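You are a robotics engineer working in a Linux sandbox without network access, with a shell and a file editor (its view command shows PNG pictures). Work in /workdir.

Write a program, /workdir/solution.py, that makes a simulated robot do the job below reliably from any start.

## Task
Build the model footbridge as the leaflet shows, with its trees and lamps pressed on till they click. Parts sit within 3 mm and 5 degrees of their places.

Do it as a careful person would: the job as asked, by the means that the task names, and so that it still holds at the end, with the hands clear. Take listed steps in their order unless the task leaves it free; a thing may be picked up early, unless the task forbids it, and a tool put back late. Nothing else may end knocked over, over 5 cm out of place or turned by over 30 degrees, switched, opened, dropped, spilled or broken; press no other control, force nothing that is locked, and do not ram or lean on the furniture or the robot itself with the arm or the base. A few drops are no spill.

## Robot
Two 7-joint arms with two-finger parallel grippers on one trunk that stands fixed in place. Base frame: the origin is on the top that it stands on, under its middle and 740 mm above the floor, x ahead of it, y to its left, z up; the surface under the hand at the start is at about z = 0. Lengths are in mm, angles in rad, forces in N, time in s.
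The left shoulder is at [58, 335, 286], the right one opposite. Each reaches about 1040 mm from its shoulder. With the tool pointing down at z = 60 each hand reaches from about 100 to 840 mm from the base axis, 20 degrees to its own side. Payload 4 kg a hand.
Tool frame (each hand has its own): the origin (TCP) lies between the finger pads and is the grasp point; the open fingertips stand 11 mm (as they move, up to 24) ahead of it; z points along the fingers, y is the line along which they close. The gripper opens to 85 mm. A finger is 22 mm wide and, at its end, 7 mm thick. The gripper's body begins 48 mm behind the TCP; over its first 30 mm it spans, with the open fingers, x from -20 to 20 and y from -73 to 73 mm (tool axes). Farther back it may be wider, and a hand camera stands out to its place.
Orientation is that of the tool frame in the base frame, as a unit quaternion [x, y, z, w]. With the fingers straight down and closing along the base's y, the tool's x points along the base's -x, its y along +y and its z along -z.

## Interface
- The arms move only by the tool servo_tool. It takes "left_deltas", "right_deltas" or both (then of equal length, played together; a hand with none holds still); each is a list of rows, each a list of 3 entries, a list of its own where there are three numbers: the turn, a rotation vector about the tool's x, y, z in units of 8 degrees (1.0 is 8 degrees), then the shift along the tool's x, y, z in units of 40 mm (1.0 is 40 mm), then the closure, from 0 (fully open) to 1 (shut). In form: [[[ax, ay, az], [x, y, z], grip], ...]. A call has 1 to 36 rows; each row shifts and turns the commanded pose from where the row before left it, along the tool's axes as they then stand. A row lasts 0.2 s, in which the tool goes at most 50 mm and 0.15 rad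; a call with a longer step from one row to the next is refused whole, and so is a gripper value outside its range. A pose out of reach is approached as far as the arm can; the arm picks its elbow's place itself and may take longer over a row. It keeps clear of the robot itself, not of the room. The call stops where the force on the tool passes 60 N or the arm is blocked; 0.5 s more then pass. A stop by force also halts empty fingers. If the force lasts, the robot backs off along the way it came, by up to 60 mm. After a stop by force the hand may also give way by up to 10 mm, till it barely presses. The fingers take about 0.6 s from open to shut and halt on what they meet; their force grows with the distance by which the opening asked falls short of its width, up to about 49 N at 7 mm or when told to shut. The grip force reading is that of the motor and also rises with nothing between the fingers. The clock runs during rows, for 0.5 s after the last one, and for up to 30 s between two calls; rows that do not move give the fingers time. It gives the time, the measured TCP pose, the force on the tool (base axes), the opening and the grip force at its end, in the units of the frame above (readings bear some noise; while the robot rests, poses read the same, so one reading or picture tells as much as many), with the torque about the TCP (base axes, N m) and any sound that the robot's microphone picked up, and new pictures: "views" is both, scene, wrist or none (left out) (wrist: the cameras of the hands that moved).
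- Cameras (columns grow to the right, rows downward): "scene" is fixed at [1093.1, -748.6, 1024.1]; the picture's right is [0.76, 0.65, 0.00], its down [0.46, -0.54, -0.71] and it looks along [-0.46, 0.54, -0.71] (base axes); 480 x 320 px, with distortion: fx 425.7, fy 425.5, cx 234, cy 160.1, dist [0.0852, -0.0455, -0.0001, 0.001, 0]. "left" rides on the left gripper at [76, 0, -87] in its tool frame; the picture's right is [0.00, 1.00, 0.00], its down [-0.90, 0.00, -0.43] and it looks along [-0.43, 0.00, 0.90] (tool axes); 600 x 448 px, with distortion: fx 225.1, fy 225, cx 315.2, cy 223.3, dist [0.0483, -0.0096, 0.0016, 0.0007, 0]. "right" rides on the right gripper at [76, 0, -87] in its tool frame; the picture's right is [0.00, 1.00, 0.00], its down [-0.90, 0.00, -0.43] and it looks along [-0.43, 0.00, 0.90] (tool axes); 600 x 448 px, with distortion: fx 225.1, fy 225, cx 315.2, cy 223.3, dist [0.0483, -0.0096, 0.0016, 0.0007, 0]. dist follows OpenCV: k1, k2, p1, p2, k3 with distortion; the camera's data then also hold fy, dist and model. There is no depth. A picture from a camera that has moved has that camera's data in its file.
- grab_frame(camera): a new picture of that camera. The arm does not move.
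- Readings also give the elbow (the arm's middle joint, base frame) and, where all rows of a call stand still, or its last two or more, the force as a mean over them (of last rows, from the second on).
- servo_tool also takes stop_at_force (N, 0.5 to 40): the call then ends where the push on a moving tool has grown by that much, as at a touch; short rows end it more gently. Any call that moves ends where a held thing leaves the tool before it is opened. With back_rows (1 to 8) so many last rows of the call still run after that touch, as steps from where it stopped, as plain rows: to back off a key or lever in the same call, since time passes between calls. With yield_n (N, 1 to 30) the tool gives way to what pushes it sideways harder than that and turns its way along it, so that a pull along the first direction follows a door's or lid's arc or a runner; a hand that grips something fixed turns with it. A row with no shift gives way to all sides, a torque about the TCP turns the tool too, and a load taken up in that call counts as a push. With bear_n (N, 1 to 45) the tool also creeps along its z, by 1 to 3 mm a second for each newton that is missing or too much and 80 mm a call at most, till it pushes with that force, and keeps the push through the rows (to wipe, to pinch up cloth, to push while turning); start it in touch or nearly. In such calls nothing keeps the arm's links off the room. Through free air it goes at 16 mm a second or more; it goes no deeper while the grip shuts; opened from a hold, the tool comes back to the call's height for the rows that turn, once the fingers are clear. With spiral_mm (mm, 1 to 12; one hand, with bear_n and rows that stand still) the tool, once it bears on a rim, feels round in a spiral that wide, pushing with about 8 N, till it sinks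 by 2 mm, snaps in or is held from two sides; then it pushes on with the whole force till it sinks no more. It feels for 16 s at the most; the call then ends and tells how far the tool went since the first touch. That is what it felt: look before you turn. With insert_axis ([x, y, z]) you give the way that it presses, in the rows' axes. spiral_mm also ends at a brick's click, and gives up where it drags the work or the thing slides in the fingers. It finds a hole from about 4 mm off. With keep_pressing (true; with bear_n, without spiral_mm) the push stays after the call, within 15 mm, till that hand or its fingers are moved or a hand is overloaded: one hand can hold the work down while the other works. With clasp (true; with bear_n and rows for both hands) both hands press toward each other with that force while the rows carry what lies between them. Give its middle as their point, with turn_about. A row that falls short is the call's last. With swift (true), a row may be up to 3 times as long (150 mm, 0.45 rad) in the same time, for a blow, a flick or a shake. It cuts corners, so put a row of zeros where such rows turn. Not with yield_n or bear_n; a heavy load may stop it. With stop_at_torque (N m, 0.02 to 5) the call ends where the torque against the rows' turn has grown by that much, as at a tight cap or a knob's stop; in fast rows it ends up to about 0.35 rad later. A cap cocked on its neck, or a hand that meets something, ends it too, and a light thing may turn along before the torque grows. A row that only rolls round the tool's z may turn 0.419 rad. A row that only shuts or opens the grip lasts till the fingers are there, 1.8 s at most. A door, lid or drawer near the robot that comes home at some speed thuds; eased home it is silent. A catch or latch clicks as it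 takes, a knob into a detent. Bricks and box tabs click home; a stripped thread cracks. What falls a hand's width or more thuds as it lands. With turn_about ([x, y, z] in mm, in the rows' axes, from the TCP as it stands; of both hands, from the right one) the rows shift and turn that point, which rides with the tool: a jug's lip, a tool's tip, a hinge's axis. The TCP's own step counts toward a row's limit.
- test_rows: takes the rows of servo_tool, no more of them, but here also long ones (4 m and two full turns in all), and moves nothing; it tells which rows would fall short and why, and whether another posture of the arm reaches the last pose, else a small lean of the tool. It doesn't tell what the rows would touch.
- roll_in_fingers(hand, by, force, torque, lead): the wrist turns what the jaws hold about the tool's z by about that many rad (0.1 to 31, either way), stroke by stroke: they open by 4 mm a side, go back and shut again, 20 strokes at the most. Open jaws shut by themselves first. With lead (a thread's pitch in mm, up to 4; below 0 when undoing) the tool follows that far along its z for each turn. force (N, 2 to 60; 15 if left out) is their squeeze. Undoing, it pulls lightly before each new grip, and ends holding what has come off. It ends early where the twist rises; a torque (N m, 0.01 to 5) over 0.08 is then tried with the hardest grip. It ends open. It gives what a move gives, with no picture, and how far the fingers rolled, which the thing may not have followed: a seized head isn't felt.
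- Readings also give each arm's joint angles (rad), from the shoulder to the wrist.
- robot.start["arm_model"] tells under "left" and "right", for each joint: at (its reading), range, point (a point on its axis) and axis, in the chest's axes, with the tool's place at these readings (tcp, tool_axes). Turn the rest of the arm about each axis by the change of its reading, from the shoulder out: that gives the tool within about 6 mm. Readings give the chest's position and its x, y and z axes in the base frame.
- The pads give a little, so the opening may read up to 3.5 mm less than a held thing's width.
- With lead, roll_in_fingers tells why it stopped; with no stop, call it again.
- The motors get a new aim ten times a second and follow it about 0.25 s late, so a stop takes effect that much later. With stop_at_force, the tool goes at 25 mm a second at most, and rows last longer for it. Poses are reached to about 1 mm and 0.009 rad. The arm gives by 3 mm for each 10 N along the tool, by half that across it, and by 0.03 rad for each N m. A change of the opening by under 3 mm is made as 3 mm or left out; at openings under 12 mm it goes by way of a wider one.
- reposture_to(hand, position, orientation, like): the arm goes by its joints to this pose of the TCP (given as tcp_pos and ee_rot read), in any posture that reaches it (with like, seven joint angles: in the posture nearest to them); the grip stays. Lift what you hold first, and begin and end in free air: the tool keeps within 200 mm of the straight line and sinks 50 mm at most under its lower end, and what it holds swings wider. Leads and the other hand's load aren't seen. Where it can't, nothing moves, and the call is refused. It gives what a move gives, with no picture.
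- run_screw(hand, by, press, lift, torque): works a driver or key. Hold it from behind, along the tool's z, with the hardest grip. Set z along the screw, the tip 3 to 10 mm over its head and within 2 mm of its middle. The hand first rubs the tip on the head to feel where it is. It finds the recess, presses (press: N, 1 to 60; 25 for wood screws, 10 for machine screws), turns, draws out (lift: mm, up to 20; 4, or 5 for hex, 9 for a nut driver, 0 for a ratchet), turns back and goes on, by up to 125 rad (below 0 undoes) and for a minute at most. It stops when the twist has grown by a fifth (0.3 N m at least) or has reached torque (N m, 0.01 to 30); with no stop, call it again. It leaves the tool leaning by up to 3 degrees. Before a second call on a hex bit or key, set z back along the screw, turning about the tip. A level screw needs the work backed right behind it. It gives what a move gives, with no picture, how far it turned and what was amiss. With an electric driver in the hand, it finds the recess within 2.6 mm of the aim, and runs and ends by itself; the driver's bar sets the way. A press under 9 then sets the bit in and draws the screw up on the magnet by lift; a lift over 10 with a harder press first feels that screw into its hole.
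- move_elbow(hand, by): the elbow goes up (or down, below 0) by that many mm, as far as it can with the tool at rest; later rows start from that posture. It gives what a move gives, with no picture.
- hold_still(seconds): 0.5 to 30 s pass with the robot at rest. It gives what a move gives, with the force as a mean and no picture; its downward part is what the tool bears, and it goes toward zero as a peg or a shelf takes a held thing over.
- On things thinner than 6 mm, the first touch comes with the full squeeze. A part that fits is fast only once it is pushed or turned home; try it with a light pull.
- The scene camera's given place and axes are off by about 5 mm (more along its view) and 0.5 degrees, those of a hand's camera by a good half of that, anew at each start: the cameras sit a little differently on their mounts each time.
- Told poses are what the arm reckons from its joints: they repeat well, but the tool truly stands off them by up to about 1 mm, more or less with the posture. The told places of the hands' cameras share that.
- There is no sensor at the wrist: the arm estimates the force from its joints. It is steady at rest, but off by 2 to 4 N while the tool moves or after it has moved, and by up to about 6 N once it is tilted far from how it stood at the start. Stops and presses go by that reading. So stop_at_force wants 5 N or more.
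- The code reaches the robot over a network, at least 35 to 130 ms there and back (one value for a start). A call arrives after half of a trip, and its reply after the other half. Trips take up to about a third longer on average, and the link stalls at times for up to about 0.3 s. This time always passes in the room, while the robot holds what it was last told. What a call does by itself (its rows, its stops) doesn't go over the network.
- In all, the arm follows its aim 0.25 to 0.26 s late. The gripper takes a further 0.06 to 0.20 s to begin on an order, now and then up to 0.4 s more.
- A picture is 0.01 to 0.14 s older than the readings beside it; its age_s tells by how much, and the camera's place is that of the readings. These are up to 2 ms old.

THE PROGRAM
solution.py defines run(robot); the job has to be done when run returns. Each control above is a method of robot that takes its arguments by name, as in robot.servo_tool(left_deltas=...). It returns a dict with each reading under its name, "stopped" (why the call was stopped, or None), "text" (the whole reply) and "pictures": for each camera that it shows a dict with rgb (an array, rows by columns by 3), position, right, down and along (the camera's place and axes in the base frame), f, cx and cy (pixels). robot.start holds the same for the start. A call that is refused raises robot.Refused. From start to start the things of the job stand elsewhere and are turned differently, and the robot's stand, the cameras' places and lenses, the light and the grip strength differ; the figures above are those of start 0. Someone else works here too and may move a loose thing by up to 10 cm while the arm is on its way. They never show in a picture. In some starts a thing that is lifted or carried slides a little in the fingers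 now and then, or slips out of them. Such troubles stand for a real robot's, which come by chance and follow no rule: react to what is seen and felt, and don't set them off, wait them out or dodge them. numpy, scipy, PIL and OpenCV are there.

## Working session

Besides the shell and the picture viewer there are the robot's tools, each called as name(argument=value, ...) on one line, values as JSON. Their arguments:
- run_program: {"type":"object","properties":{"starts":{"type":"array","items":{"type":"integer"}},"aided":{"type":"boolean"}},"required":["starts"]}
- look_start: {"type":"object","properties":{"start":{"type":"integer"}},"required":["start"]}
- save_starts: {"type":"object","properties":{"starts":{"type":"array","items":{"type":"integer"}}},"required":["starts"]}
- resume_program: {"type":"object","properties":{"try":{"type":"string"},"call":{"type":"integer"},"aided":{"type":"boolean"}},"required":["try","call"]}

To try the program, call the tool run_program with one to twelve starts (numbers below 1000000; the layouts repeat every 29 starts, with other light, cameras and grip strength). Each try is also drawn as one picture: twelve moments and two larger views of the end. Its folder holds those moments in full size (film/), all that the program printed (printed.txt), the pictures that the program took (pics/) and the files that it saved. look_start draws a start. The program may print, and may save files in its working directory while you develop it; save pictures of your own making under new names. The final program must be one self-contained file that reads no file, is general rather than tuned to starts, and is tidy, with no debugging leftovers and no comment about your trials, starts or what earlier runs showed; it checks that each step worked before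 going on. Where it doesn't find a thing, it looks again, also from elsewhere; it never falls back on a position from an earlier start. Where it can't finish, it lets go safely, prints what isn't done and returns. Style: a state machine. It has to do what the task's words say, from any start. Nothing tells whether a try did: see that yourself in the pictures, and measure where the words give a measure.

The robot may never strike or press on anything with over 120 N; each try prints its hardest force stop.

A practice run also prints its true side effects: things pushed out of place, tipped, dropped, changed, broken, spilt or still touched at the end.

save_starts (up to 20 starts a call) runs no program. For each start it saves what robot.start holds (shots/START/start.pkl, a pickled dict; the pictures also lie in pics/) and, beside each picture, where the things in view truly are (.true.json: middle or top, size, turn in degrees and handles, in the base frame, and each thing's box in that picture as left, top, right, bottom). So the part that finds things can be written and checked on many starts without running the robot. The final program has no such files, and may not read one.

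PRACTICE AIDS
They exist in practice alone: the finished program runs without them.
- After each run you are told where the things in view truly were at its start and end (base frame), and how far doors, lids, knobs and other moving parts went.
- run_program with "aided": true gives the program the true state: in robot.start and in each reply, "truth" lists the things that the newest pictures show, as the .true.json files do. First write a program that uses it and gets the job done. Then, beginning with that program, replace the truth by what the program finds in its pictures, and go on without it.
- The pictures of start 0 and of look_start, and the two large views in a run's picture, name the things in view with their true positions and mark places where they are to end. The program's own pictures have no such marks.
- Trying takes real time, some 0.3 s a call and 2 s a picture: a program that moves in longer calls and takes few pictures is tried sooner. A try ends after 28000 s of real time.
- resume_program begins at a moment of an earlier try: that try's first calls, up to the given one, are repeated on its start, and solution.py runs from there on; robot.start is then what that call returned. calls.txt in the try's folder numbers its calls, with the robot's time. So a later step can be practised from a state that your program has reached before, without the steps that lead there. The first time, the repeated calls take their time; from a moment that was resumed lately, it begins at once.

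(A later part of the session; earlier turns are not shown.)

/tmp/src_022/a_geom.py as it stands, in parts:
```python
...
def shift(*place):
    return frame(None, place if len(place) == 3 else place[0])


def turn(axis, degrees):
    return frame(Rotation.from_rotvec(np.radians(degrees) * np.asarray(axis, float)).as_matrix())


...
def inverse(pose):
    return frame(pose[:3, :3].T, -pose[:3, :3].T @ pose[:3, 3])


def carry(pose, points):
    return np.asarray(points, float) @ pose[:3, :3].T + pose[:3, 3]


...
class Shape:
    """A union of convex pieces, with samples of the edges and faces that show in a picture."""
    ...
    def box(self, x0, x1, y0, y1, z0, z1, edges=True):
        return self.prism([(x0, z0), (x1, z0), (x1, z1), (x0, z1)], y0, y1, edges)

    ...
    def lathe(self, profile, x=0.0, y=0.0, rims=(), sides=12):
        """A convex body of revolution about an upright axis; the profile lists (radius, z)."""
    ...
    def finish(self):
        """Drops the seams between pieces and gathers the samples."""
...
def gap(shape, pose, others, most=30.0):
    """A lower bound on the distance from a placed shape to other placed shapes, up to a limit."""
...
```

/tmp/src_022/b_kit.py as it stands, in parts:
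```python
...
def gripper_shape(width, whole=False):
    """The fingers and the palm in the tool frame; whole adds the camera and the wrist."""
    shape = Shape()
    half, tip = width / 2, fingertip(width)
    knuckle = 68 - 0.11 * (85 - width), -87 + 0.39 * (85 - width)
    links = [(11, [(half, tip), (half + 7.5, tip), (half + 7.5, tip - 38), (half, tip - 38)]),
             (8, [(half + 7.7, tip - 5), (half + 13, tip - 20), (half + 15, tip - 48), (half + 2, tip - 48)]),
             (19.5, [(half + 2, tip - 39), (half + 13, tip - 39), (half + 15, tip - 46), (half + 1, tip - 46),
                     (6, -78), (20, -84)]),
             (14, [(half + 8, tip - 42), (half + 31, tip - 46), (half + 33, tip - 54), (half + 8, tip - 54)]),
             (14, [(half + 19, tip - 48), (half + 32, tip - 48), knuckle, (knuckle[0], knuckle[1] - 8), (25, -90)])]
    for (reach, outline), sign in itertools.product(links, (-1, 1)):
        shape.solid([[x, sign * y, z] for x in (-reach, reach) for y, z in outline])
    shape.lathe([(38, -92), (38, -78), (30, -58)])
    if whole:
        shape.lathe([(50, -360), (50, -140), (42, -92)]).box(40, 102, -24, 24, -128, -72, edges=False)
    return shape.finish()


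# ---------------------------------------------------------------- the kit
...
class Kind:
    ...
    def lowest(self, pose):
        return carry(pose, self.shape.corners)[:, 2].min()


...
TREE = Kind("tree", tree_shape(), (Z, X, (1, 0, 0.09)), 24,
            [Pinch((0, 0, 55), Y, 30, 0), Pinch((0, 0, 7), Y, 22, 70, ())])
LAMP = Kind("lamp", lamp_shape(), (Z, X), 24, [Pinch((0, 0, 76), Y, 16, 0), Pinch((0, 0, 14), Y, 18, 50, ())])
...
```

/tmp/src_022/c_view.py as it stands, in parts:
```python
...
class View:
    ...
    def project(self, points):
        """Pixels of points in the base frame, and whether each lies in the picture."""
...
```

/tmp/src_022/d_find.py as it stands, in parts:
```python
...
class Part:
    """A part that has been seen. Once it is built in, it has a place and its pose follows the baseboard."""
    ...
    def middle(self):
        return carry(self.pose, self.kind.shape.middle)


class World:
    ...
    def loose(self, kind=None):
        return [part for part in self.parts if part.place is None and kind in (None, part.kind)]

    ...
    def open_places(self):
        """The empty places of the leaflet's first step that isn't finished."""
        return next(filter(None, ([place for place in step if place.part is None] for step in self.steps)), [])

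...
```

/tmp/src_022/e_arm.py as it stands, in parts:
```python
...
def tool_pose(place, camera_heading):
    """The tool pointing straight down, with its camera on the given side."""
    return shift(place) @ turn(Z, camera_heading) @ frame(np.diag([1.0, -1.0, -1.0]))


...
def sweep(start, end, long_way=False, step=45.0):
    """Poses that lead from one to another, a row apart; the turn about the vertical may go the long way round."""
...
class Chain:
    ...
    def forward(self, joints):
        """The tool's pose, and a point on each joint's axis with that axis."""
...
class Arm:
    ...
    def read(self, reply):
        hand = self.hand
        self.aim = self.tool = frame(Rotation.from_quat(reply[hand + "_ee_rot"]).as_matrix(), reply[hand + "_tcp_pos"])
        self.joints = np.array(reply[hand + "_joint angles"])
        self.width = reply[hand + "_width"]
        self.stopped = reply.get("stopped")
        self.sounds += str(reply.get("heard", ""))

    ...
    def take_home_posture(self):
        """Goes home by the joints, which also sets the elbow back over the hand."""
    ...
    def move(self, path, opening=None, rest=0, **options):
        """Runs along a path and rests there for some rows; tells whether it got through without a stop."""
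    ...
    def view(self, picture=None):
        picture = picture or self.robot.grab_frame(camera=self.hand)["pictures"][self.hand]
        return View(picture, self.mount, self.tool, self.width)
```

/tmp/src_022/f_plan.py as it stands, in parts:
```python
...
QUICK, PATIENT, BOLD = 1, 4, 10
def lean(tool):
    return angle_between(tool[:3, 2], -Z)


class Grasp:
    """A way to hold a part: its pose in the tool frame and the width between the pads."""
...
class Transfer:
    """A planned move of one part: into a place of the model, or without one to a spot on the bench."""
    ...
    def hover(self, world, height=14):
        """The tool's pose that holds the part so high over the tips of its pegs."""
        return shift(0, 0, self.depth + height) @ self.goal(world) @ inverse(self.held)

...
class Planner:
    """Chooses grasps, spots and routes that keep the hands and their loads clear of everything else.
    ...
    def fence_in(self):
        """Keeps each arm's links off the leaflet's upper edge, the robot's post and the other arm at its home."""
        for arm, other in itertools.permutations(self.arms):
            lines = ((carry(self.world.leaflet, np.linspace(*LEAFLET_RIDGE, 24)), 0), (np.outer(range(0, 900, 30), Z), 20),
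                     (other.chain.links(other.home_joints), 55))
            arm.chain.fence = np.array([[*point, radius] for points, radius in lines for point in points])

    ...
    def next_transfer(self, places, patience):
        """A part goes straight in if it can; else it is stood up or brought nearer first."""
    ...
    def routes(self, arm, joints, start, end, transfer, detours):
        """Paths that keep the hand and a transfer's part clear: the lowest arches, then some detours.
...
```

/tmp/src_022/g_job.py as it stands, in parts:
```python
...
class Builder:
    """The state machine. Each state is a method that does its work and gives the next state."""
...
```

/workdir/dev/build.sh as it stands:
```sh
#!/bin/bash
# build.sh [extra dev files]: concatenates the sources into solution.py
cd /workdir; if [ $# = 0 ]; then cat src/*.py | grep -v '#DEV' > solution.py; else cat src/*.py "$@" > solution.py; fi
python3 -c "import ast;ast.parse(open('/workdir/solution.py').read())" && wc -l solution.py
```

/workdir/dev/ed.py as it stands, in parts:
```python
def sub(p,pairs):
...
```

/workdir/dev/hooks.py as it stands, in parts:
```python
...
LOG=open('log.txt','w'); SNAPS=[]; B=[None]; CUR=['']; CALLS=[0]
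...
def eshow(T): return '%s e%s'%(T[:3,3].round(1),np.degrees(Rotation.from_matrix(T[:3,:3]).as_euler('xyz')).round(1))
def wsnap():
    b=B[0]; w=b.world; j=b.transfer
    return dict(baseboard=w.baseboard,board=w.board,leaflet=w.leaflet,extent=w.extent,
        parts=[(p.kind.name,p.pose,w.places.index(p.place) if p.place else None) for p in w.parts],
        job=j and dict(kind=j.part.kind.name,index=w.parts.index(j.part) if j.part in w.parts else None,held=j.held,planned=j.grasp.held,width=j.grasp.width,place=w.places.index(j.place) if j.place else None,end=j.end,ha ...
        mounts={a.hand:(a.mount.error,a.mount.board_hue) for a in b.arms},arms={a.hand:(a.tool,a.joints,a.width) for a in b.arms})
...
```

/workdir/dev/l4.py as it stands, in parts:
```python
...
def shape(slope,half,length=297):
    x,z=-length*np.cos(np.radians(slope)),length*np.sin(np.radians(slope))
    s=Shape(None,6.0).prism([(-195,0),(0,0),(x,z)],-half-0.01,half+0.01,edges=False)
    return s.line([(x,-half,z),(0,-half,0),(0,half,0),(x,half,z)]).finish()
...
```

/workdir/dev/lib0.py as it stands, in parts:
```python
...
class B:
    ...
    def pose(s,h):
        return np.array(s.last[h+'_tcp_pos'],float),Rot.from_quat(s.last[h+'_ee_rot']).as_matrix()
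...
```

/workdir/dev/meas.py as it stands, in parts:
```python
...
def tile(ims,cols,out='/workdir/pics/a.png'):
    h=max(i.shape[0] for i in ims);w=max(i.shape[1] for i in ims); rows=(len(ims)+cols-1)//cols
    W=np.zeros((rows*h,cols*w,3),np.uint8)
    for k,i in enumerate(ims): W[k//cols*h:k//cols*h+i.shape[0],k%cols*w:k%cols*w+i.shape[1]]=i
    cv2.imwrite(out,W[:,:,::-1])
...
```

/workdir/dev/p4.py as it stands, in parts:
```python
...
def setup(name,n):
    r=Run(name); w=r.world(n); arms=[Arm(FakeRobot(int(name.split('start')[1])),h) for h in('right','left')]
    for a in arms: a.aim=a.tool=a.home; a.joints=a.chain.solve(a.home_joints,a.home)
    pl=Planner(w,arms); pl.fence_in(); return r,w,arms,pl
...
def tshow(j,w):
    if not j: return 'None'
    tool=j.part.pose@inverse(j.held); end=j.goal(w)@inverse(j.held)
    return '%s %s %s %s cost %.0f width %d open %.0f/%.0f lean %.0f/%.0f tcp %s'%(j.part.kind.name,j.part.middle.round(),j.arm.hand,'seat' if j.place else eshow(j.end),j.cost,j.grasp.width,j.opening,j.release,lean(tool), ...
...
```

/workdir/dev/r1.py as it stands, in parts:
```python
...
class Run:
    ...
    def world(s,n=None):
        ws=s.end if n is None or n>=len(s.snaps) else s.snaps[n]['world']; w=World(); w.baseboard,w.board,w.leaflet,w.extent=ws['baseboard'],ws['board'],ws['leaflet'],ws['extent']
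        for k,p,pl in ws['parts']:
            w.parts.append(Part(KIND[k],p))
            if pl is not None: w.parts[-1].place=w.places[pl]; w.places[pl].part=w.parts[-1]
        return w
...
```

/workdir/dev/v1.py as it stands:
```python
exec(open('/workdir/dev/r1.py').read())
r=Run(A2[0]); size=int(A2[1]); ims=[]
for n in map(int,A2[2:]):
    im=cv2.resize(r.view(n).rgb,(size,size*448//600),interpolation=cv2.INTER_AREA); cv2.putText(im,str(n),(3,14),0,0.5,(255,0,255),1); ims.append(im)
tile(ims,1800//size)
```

View /workdir/pics/a.png

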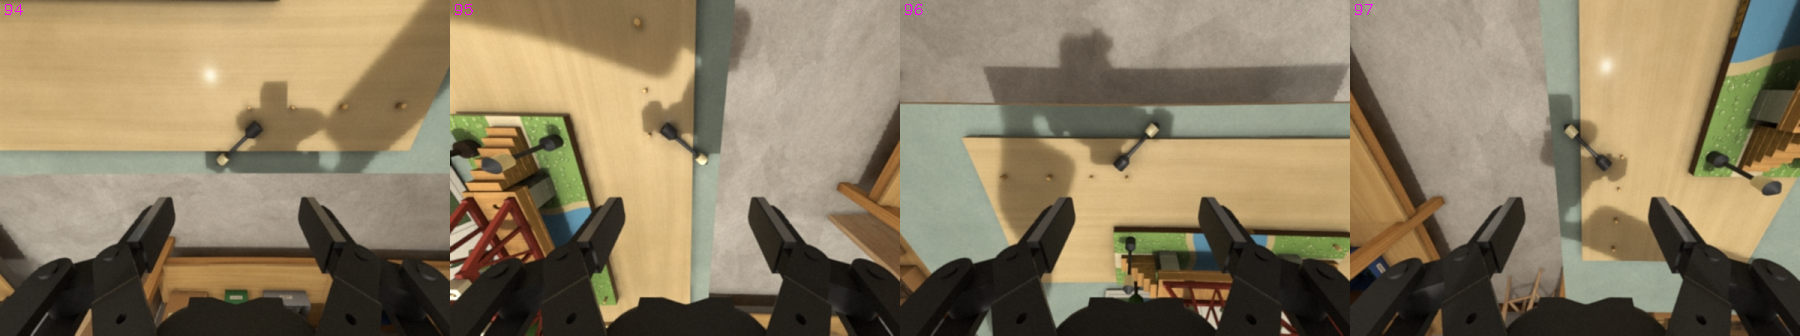

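```bash
cd /workdir && sed -n 505,584p runs/022_start100/log.txt | grep -v "^  cpu" | sed 's/\[ */[/g; s/ *\]/]/g; s/  */ /g; s/\. / /g; s/\.\]/]/g; s/stopped in row \([0-9]*\) ([a-z]* hand)/row\1/; s/support/s/' | grep "plan\|view\|^[A-Z]\| t[0-9]" | cut -c1-170 | tail -48; python dev/v1.py 022_start100 450 73 74 75 76 77 78 79 80
```

```text
ALIGN
 view 75 left
 hold: from planned [0.24 -0.21 -0.67] r[-0.63 -0.18 0.03] s 0.74
 t549.3 l tcp[404.7 92 107.6] w29.6 g38 F[0 -0 -2] off [-0.59 0.44 12.53] 0.21 
SEAT
 t552.0 l tcp[405 92 96.4] w29.6 g38 F[1 2 0] off [-0.49 0.23 1.33] 0.19 row10: touch 
PRESS
 t554.8 l tcp[405.1 92 96.3] w29.6 g38 F[1 1 1] off [-0.49 0.13 1.23] 0.19 row11: touch 
 t558.5 l tcp[404.5 92.5 95] w29.6 g38 F[0 1 0] off [0.1 0.64 -0.07] 0.09 row15: touch {'heard': 'snap'}
RELEASE
 t560.0 l tcp[405.7 91.9 94.8] w38.4 g0 F[1 0 -1] 
 t562.2 l tcp[405.2 92.3 158.9] w38.4 g0 F[1 -0 -4] 
 t563.6 l tcp[405.1 92.4 158.8] w60.5 g0 F[1 -0 -4] 
CHECK
 view 76 left
CHOOSE
 plan tree [489 388 15] left place [580.6 -61.5 12.1] e[0 0 89.8] cost 113 width 30 open 48/38 lean 30/60 cam 140/90 tcp in part [15.37 -0 63.87]
APPROACH
 t573.5 l tcp[520.4 361.6 69.3] w60.5 g0 F[-1 1 1] 
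 t574.6 l tcp[520.4 361.6 69.4] w60.5 g0 F[-1 1 2] 
 view 77 left
GRASP
 t576.2 l tcp[520.4 361.7 69.4] w48.3 g0 F[-1 1 1] 
 t579.2 l tcp[502.7 375.3 29.8] w48.3 g0 F[2 -1 1] 
 t580.5 l tcp[502.8 375.4 29.9] w33.7 g0 F[2 -2 1] 
 t581.9 l tcp[502.9 375.3 29.9] w29.9 g38 F[2 -2 1] 
 view 78 left
 hold: from planned [0.55 0.11 -0.86] r[0 -0.2 -0.32] s 0.65
 t583.7 l tcp[502.7 375.5 51] w29.9 g38 F[-0 1 -0] 
CARRY
 t589.7 l tcp[581.6 -47.1 89.9] w29.9 g37 F[0 2 2] 
ALIGN
 view 79 left
 t591.6 l tcp[581.3 -46.8 79.5] w29.9 g38 F[-2 2 0] off [0.49 -1.11 3.4] 0.48 
SEAT
 t593.4 l tcp[581.9 -46.7 76] w29.9 g38 F[0 0 1] off [0.22 -1.82 -0.02] 0.48 row6: touch 
RELEASE
 t594.8 l tcp[581.9 -46.6 75.9] w38.8 g0 F[-0 0 1] 
 t596.7 l tcp[581.2 -8.1 99.1] w38.8 g0 F[1 -2 -1] 
 t598.1 l tcp[581.2 -8.1 99] w59.5 g0 F[0 -2 -1] 
CHECK
 view 80 left
CHOOSE
 plan tree [582 -62 57] right place 11 cost 10 width 30 open 48/38 lean 0/0 cam -90/-90 tcp in part [0 0 67.74]
APPROACH
 t605.0 l tcp[401.2 514.2 330.4] w85.3 g0 F[0 -2 1] 
 t608.8 l tcp[401 513.8 330.4] w85.3 g0 F[-0 0 -3] 
 t613.4 r tcp[582.4 -62.1 144.1] w60.5 g0 F[-2 0 -0] 
```

View /workdir/pics/a.png

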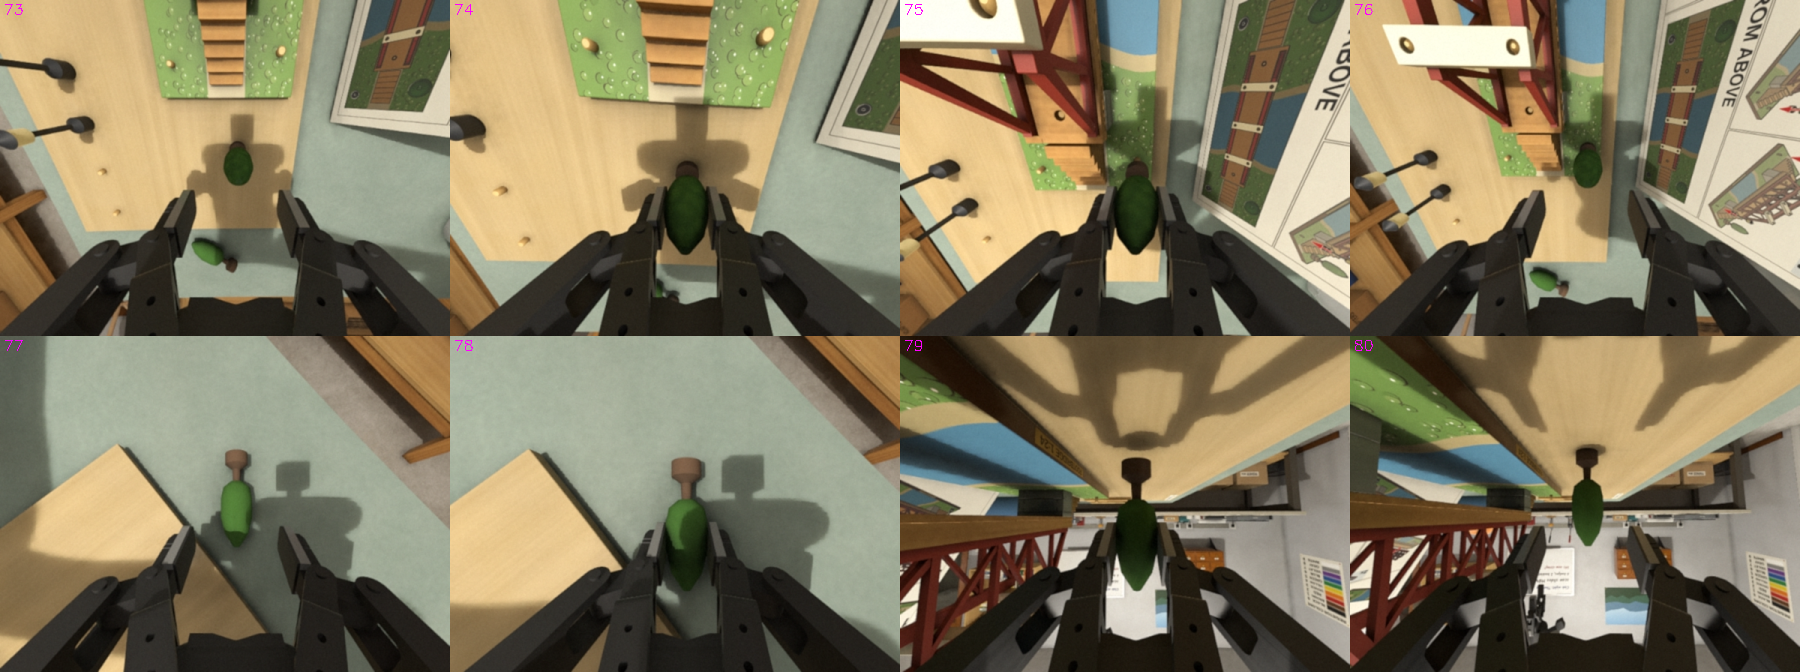

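```bash
cd /workdir && cat > /tmp/t1.py <<'E'
exec(open('/workdir/dev/p4.py').read())
r,w,arms,pl=setup('022_start100',79); arm=arms[1]
lamp=[p for p in w.loose(LAMP) if p.middle[1]<130][0]; L=[(LAMP.shape,lamp.pose)]
for n in (78,79,80):
    tool,j,width=r.snaps[n]['world']['arms']['left']; t,pts,ax=arm.chain.forward(j)
    print(n,eshow(tool),j,'gap %.1f'%gap(gripper_shape(30,True),tool,L,100)); print(np.hstack([pts,carry(inverse(tool),pts),ax@tool[:3,:3]]).round(1)[3:])
tool,j,width=r.snaps[80]['world']['arms']['left']
w=r.world(81); pl=Planner(w,arms); pl.fence_in()
path=next(pl.routes(arm,j,tool,arm.home,None,400))
print('park',[(p[:3,3].round().tolist(),round(lean(p)),round(gap(gripper_shape(85,True),p,L,100))) for p in path])
w=r.world(78); pl=Planner(w,arms); pl.fence_in(); job=r.snaps[79]['world']['job']; part=w.parts[job['index']]
g=Grasp(TREE,job['held'],30,0,False); T=Transfer(part,arm,g,(9,4),0,None,job['end'])
tool,j,width=r.snaps[78]['world']['arms']['left']; tool=shift(0,0,21)@tool
path=next(pl.routes(arm,j,tool,T.hover(w),T,400))
print('carry',[(p[:3,3].round().tolist(),round(lean(p)),round(gap(gripper_shape(30,True),p,L,100)),round(gap(TREE.shape,p@job['held'],L,100))) for p in path])
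E
python /tmp/t1.py; grep -n "583.7\|589.7\|605.0\|598.1" runs/022_start100/calls.txt | cut -c1-150; ls runs/022_start100/film
```

```text
78 [502.9 375.3  29.9] e[-179.81  -30.26  140.34] [ 0.67  1.34  1.3   1.43 -0.78  1.46 -1.84] gap 100.0
[[ 388.5   82.5  375.4   88.7 -299.6 -347.2    0.7    0.3   -0.7]
 [ 543.9  210.6  321.6   28.9 -101.7 -320.5   -0.3    1.     0.1]
 [ 623.1  276.7  297.3    0.5   -0.3 -309.3    1.     0.3    0. ]
 [ 558.   330.1  152.6    0.2   -0.1 -141.9   -0.     0.     1. ]]
79 [581.6 -47.1  89.9] e[179.16  59.69  88.87] [ 0.59  1.12  0.68  1.55 -1.78  1.5  -0.7 ] gap 13.5
[[ 379.   123.6  466.7 -241.2 -201.  -337.    -0.1    0.2   -1. ]
 [ 512.7  185.7  319.3  -81.2  -68.9 -316.6    0.8    0.6    0.1]
 [ 581.4  219.9  246.3   -0.3   -0.9 -309.5    0.6   -0.8    0. ]
 [ 581.6   75.3  161.9   -0.4   -0.3 -142.1   -0.     0.     1. ]]
80 [581.2  -8.1  99. ] e[178.68  59.72  88.68] [ 0.53  1.09  0.68  1.59 -1.73  1.54 -0.65] gap 14.5
[[ 387.3  147.4  477.3 -250.6 -190.  -325.6   -0.1    0.1   -1. ]
 [ 514.4  219.5  328.7  -84.4  -64.8 -312.6    0.8    0.6    0. ]
 [ 579.7  258.9  255.1   -0.2   -0.6 -309.2    0.6   -0.8    0. ]
 [ 580.3  114.2  170.8   -0.3   -0.5 -141.8   -0.     0.     1. ]]
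park [([581.0, -8.0, 138.0], 60, 14), ([581.0, -8.0, 177.0], 60, 35), ([572.0, 18.0, 185.0], 57, 47), ([563.0, 44.0, 192.0], 54, 77), ([554.0, 70.0, 200.0], 51, 100), ([545.0, 96.0, 208.0], 48, 99), ([536.0, 122.0, 215.0], 45, 100), ([527.0, 148.0, 223.0], 42, 100), ([518.0, 174.0, 231.0], 39, 100), ([509.0, 200.0, 238.0], 36, 100), ([500.0, 227.0, 246.0], 33, 100), ([491.0, 253.0, 254.0], 30, 100), ([482.0, 279.0, 261.0], 27, 100), ([473.0, 305.0, 269.0], 24, 100), ([464.0, 331.0, 276.0], 21, 100), ([455.0, 357.0, 284.0], 18, 100), ([446.0, 383.0, 292.0], 15, 100), ([437.0, 409.0, 299.0], 12, 100), ([428.0, 435.0, 307.0], 9, 100), ([419.0, 461.0, 315.0], 6, 100), ([410.0, 487.0, 322.0], 3, 100), ([401.0, 513.0, 330.0], 0, 100), ([401.0, 513.0, 330.0], 0, 100)]
carry [([503.0, 375.0, 85.0], 30, 100, 100), ([503.0, 375.0, 120.0], 30, 100, 100), ([503.0, 375.0, 154.0], 30, 100, 100), ([507.0, 352.0, 154.0], 27, 100, 100), ([512.0, 328.0, 154.0], 23, 100, 100), ([516.0, 305.0, 154.0], 20, 100, 100), ([520.0, 281.0, 154.0], 18, 100, 100), ([524.0, 258.0, 154.0], 17, 100, 100), ([529.0, 234.0, 154.0], 17, 100, 100), ([533.0, 211.0, 154.0], 18, 100, 100), ([537.0, 188.0, 154.0], 21, 79, 100), ([542.0, 164.0, 154.0], 24, 65, 91), ([546.0, 141.0, 154.0], 27, 54, 78), ([550.0, 117.0, 154.0], 31, 59, 72), ([555.0, 94.0, 154.0], 34, 60, 68), ([559.0, 70.0, 154.0], 38, 55, 71), ([563.0, 47.0, 154.0], 43, 54, 72), ([568.0, 23.0, 154.0], 47, 46, 91), ([572.0, -0.0, 154.0], 51, 35, 100), ([576.0, -24.0, 154.0], 55, 25, 100), ([581.0, -47.0, 154.0], 60, 27, 100), ([581.0, -47.0, 122.0], 60, 14, 100), ([581.0, -47.0, 90.0], 60, 15, 100)]
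328:328 583.7 s servo_tool
330:330 589.7 s servo_tool
336:336 598.1 s servo_tool
339:339 605.0 s servo_tool
545:545 1589.7 s test_rows
550:550 1605.0 s servo_tool
598:598 1873.7 s servo_tool
00_0s.png
01_32s.png
02_113s.png
03_167s.png
04_268s.png
05_380s.png
06_590s.png
07_839s.png
08_1061s.png
09_1291s.png
10_1644s.png
11_1912s.png
```

```bash
cd /workdir && python3 -c "
import cv2
im=cv2.imread('runs/022_start100/film/06_590s.png'); print(im.shape)
cv2.imwrite('pics/a.png',cv2.resize(im,None,fx=1400/im.shape[1],fy=1400/im.shape[1],interpolation=cv2.INTER_CUBIC))"
```

```text
(400, 640, 3)
```

View /workdir/pics/a.png

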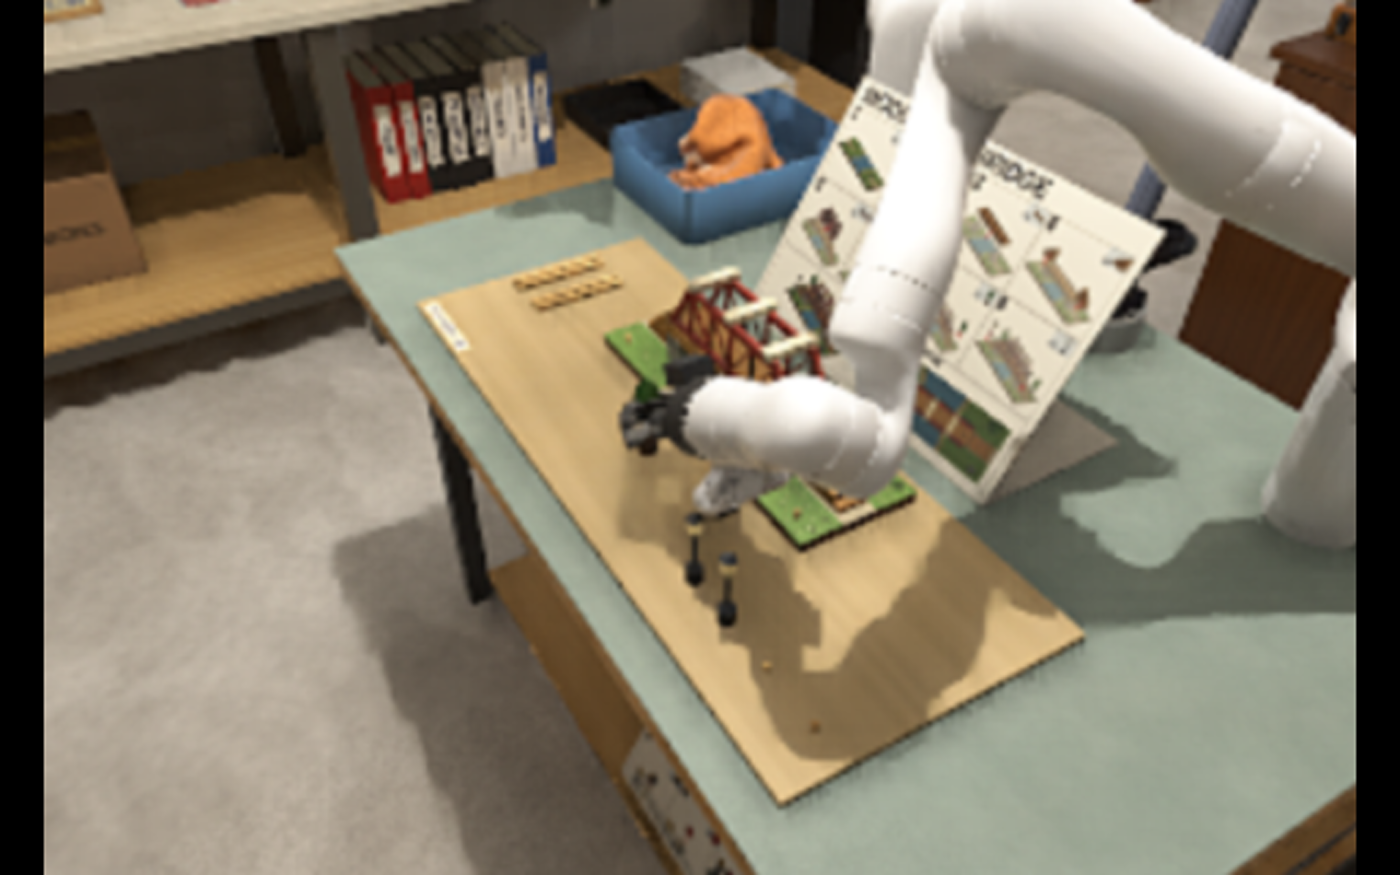

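```bash
cd /workdir && cat > dev/x_look.py <<'E'

def run(robot):
    b=Builder(robot); B[0]=b; R,L=b.arms
    for a in (L,R): a.take_home_posture()
    R.move(sweep(R.aim,tool_pose((520,-170,400),-90)))
    R.move(sweep(R.aim,shift(520,-130,380)@turn(X,65)@tool_pose((0,0,0),90))); R.move([],rest=3)
    for side in (0,-45,-90,-135,180):
        L.move(sweep(L.aim,tool_pose((520,130,230),side)),rest=3); R.view()
    L.move(sweep(L.aim,tool_pose((520,130,230),-90)),rest=3)
    L.move(sweep(L.aim,shift(520,40,260)@turn(X,-50)@tool_pose((0,0,0),-90)),rest=3); R.view()
    pickle.dump(dict(snaps=SNAPS,end=wsnap(),start={k:v for k,v in robot.start.items() if k!='pictures'}),open('snaps.pkl','wb')); LOG.flush()
E
dev/build.sh dev/hooks.py dev/x_look.py; grep -n "def overlay" -A16 dev/meas.py
```

```text
2406 solution.py
27:def overlay(v,items,size=470,others=(),pad=8,box=None,gain=1):
28-    us=[visible_edges(v,s,T,others)[1] for s,T in items]; al=np.vstack(us)
29-    if box is None:
30-        if len(al)==0: return np.zeros((size,size,3),np.uint8)
31-        c=(al.min(0)+al.max(0))/2; r=(al.max(0)-al.min(0)).max()/2+pad
32-    else: c,r=np.array(box[:2]),box[2]
33-    sc=size/(2*r); M=np.array([[sc,0,size/2-sc*c[0]],[0,sc,size/2-sc*c[1]]])
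34-    im=cv2.warpAffine(np.clip(v.rgb*float(gain),0,255).astype(np.uint8),M,(size,size),flags=cv2.INTER_CUBIC)
35-    for k,u in enumerate(us):
36-        for p in u@M[:,:2].T+M[:,2]: cv2.circle(im,tuple(np.round(p*16).astype(int)),14,[(0,255,255),(255,0,255),(255,255,0),(255,255,255)][k%4],-1,cv2.LINE_AA,4)
37-    cv2.putText(im,getattr(v,'name',''),(3,14),0,0.5,(255,0,255),1)
38-    return im
39-def show(T): 
40-    return '%s rot %s'%(T[:3,3],np.degrees(Rotation.from_matrix(T[:3,:3]).as_euler('xyz')))
```

run_program(starts=[0])

```text
start 0: the program ran to its end; ended at 42 s after 18 calls; force stops 0; side effects: none; picture: runs/023_start0/film.png
truly, at the start (base frame, mm): bridge baseboard middle [455.0, -70.0, 25.0], turned 90.0 degrees; bridge deck middle [610.0, -70.0, 20.0], turned 90.0 degrees; bridge pier middle [506.0, 213.0, 36.0], turned -174.0 degrees; bridge stair middle [311.0, 221.0, 17.0], turned 60.0 degrees; bridge truss middle [505.0, -380.0, 55.0], turned -180.0 degrees; bridge pier middle [519.0, 297.0, 36.0], turned 95.0 degrees; bridge stair middle [399.0, 366.0, 31.0], turned 45.0 degrees; bridge truss middle [505.0, -435.0, 55.0], turned -180.0 degrees; cross beam middle [673.0, -346.0, 17.0], turned -24.0 degrees; cross beam middle [405.0, -334.0, 17.0], turned 140.0 degrees; cross beam middle [531.0, -298.0, 17.0], turned 94.0 degrees; model street lamp middle [625.0, 105.0, 54.0], turned 90.0 degrees; model tree middle [459.0, 194.0, 27.0], turned 166.0 degrees; model street lamp middle [625.0, 160.0, 54.0], turned 90.0 degrees; model tree middle [550.0, 354.0, 17.0], turned 95.0 degrees; bridge leaflet middle [242.0, -61.0, 133.0], turned 89.0 degrees
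truly, at the end (base frame, mm): bridge baseboard middle [455.0, -70.0, 25.0], turned 90.0 degrees; bridge deck middle [610.0, -70.0, 20.0], turned 90.0 degrees; bridge pier middle [506.0, 213.0, 36.0], turned -174.0 degrees; bridge stair middle [311.0, 221.0, 17.0], turned 60.0 degrees; bridge truss middle [505.0, -380.0, 55.0], turned -180.0 degrees; bridge pier middle [519.0, 297.0, 36.0], turned 95.0 degrees; bridge stair middle [399.0, 366.0, 31.0], turned 45.0 degrees; bridge truss middle [505.0, -435.0, 55.0], turned -180.0 degrees; cross beam middle [673.0, -346.0, 17.0], turned -24.0 degrees; cross beam middle [405.0, -334.0, 17.0], turned 140.0 degrees; cross beam middle [531.0, -298.0, 17.0], turned 94.0 degrees; model street lamp middle [625.0, 105.0, 54.0], turned 90.0 degrees; model tree middle [459.0, 194.0, 27.0], turned 166.0 degrees; model street lamp middle [625.0, 160.0, 54.0], turned 90.0 degrees; model tree middle [550.0, 354.0, 17.0], turned 95.0 degrees; bridge project board middle [525.0, -70.0, 11.0], turned 90.0 degrees
```

```bash
cd /workdir && cat > /tmp/t4.py <<'E'
exec(open('/workdir/dev/r1.py').read())
r=Run('023_start0'); ims=[]
def wire(im,v,piece,T,col,sc,off):
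    c=piece.corners; on=np.abs(c@piece.normals.T+piece.offsets)<0.05
    for i in range(len(c)):
        for j in range(i):
            if (on[i]&on[j]).sum()>=2:
                u,ok=v.project(carry(T,np.linspace(c[i],c[j],8)))
                if ok.all(): cv2.polylines(im,[np.int32((u-off)*sc)],False,col,1,cv2.LINE_AA)
for n in range(6):
    v=r.view(n); tool=r.snaps[n]['world']['arms']['left'][0]
    c=v.project(carry(tool,[[25,0,-100]]))[0][0]; off=c-110; sc=600/220
    im=cv2.warpAffine(v.rgb,np.array([[sc,0,-off[0]*sc],[0,sc,-off[1]*sc]]),(600,600),flags=cv2.INTER_CUBIC)
    for p in gripper_shape(85,True).pieces[HOW:] if (HOW:=-2) else []: wire(im,v,p,tool,(255,0,255),sc,off)
    ims.append(im)
tile(ims,3)
E
sed -i 's/for p in gripper_shape(85,True).pieces\[HOW:\] if (HOW:=-2) else \[\]:/for p in gripper_shape(85,True).pieces[11:]:/' /tmp/t4.py; python /tmp/t4.py
```

```text
Traceback (most recent call last):
  File "/tmp/t4.py", line 11, in <module>
    v=r.view(n); tool=r.snaps[n]['world']['arms']['left'][0]
  File "<string>", line 13, in view
  File "<string>", line 10, in mounts
IndexError: list index out of range
```

View /workdir/pics/a.png

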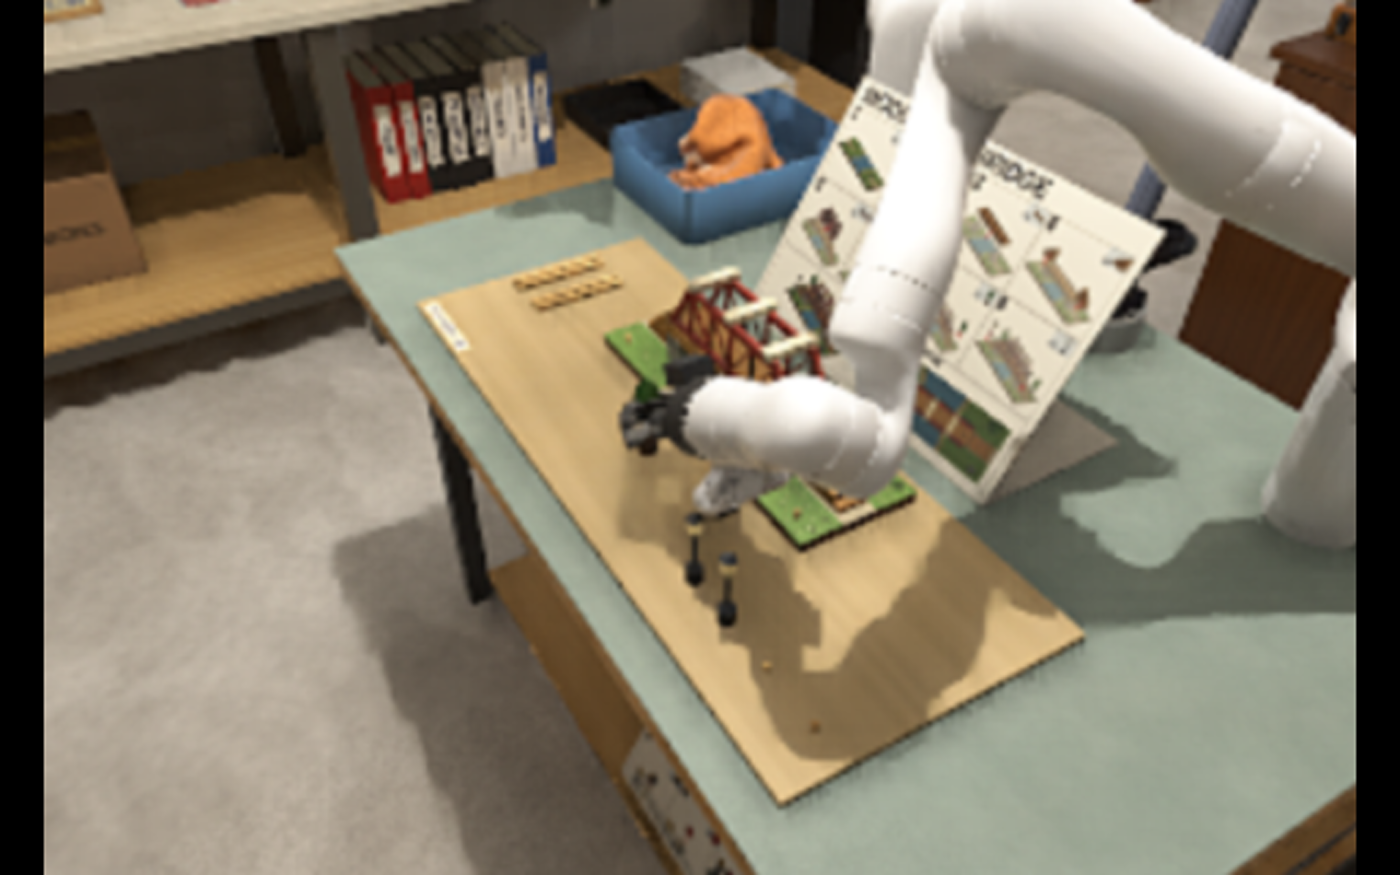

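```bash
cd /workdir && sed -i "s/^r=Run('023_start0'); ims=\[\]/r=Run('023_start0'); ims=[]; del r.end['mounts']['left']/" /tmp/t4.py && python /tmp/t4.py && echo ok
```

```text
ok
```

View /workdir/pics/a.png

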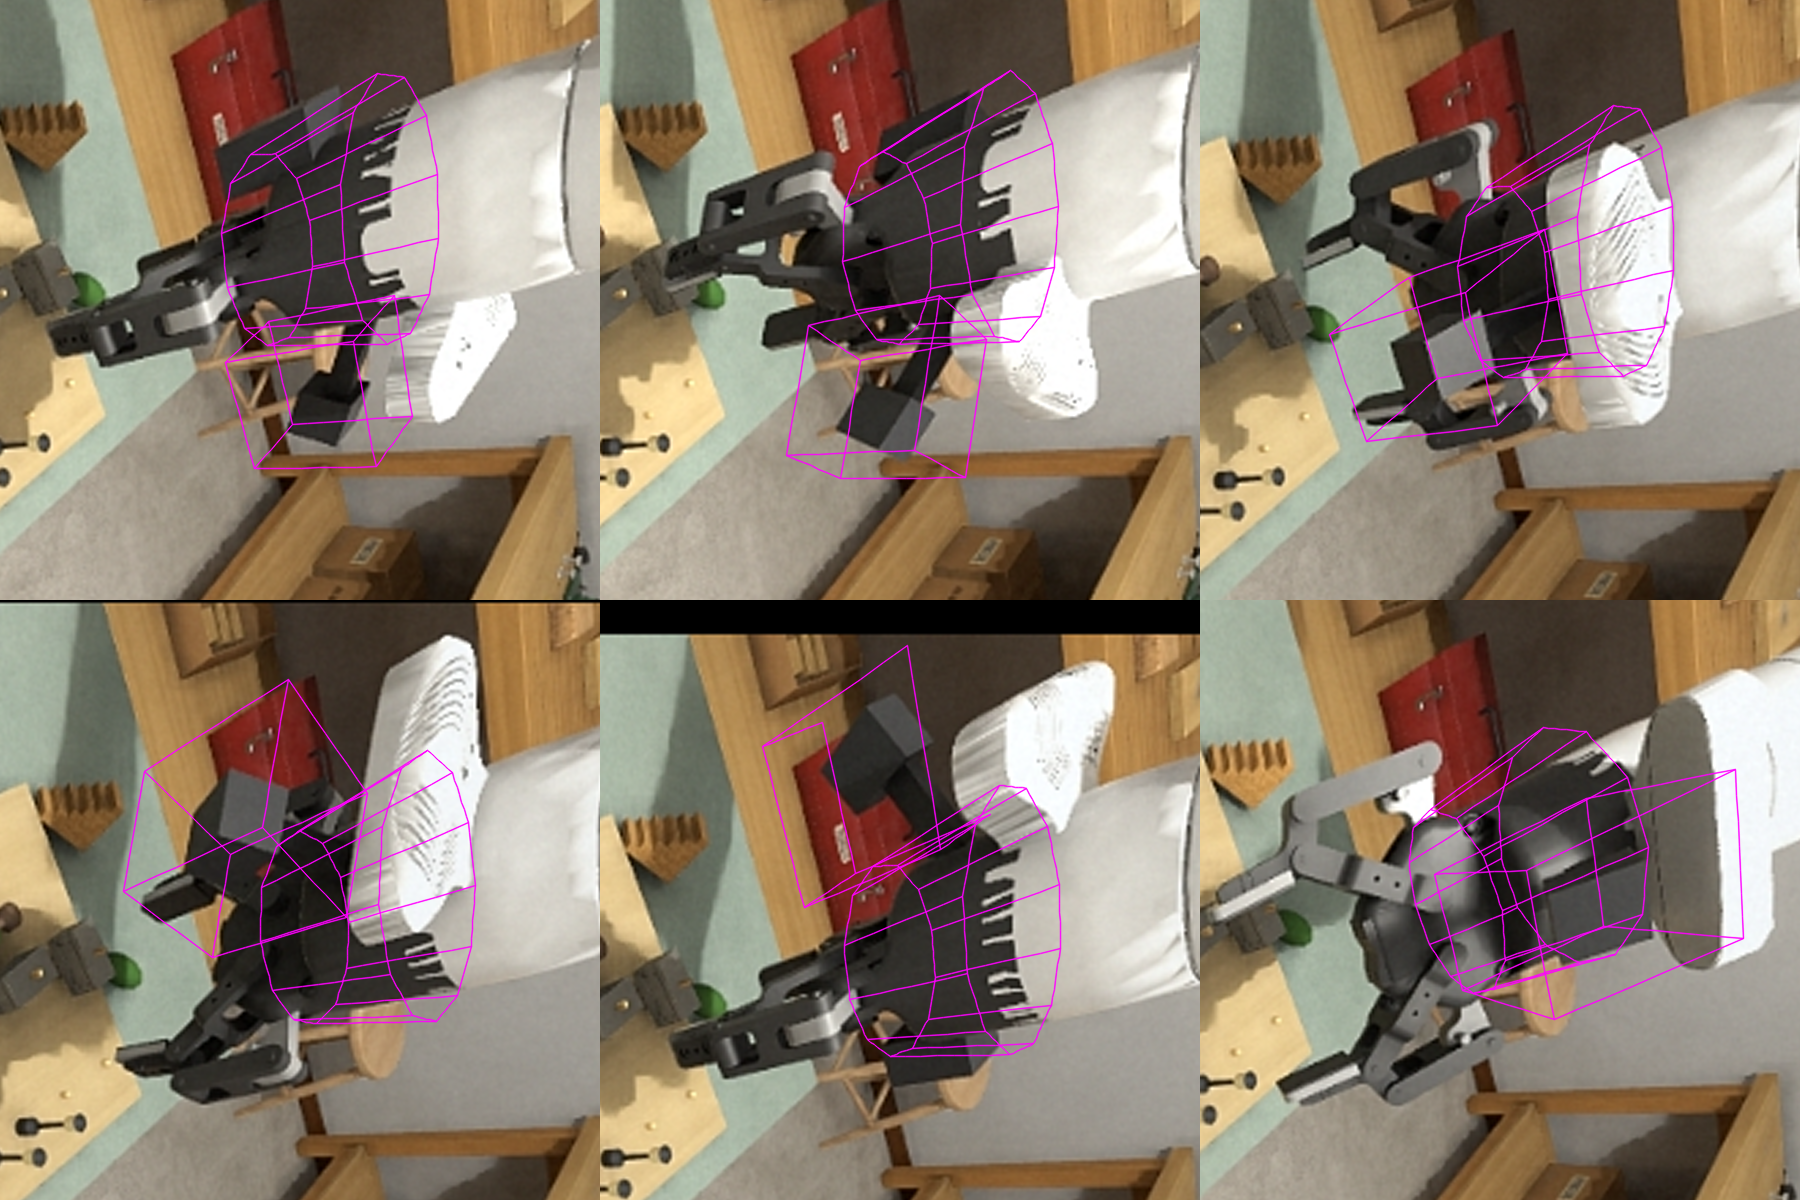

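```bash
cd /workdir && python3 - <<'E'
s=open('/tmp/t4.py').read()
s=s.replace("for p in gripper_shape(85,True).pieces[11:]: wire(im,v,p,tool,(255,0,255),sc,off)","""for p,col in zip(S.pieces,[(255,0,255),(0,255,255),(255,255,0),(0,255,0)]): wire(im,v,p,tool,col,sc,off)""")
s=s.replace("for n in range(6):","S=Shape().box(30,76,-47,47,-168,-130).box(40,94,-14,14,-124,-80).box(-52,-30,-20,20,-126,-84).finish()\nfor n in range(6):").replace("600","500").replace("c-110","c-100").replace("/220","/200").replace("[[25,0,-100]]","[[25,0,-120]]")
open('/tmp/t4.py','w').write(s)
E
python /tmp/t4.py && echo ok
```

```text
ok
```

View /workdir/pics/a.png

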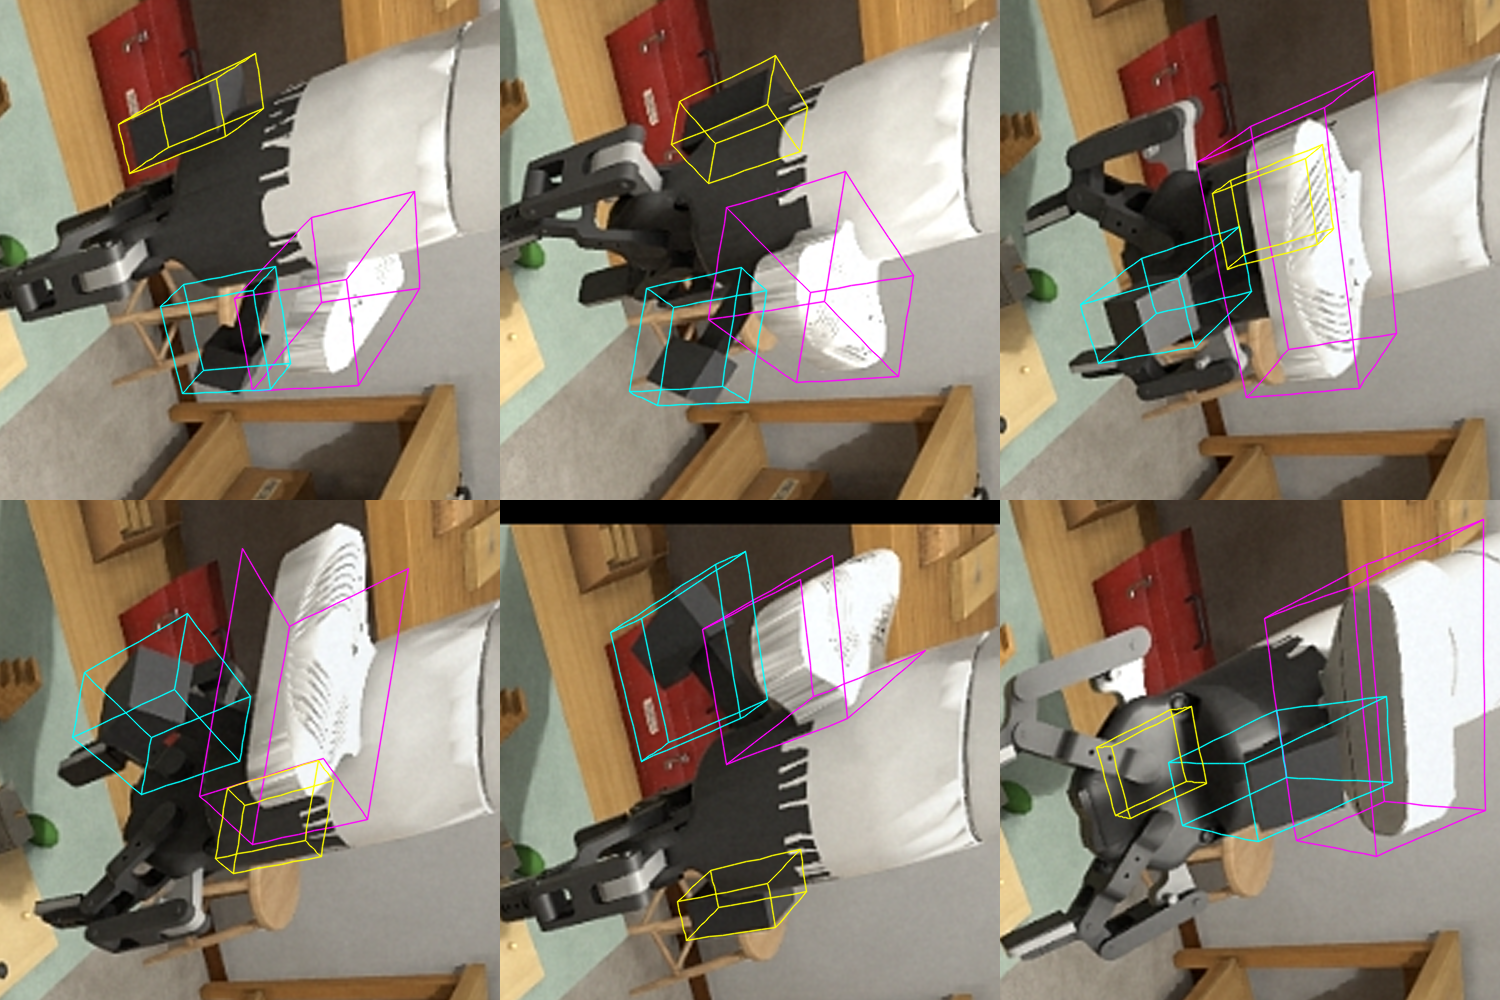

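```bash
cd /workdir && python3 - <<'E'
exec(open('/workdir/dev/ed.py').read())
sub('src/b_kit.py',[("        shape.lathe([(50, -360), (50, -140), (42, -92)]).box(40, 102, -24, 24, -128, -72, edges=False)\n",
"""        shape.lathe([(50, -360), (50, -140), (42, -92)])
        for x0, x1, wide, z0, z1 in ((40, 98, 18, -130, -76), (30, 78, 48, -170, -130), (-52, -30, 20, -126, -84)):
            shape.box(x0, x1, -wide, wide, z0, z1, edges=False)
"""),("whole adds the camera and the wrist","whole adds the wrist, the camera and their housings")])
E
cat > /tmp/t1.py <<'E'
exec(open('/workdir/dev/p4.py').read())
r,w,arms,pl=setup('022_start100',94)
for spot,deg in (((620,50,12),0),((640,230,12),90),((560,200,12),200),((600,-50,12),270),((600,380,0),45)):
    rest=LAMP.rests[1]; pose=shift(spot)@turn(Z,deg)@shift(-carry(rest,LAMP.shape.middle)*[1,1,0]-LAMP.lowest(rest)*Z)@rest
    part=Part(LAMP,pose); w.parts.append(part); t0=time.time()
    print(spot,pose[:3,2].round(),tshow(pl.next_transfer(w.open_places(),QUICK),w),'%.0fs'%(time.time()-t0),flush=True); w.parts.remove(part)
E
python /tmp/t1.py
```

```text
(620, 50, 12) [-1.  0.  0.] None 44s
(640, 230, 12) [-0. -1.  0.] None 47s
(560, 200, 12) [1. 0. 0.] None 45s
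(600, -50, 12) [0. 1. 0.] None 45s
(600, 380, 0) [-1. -1.  0.] None 45s
```

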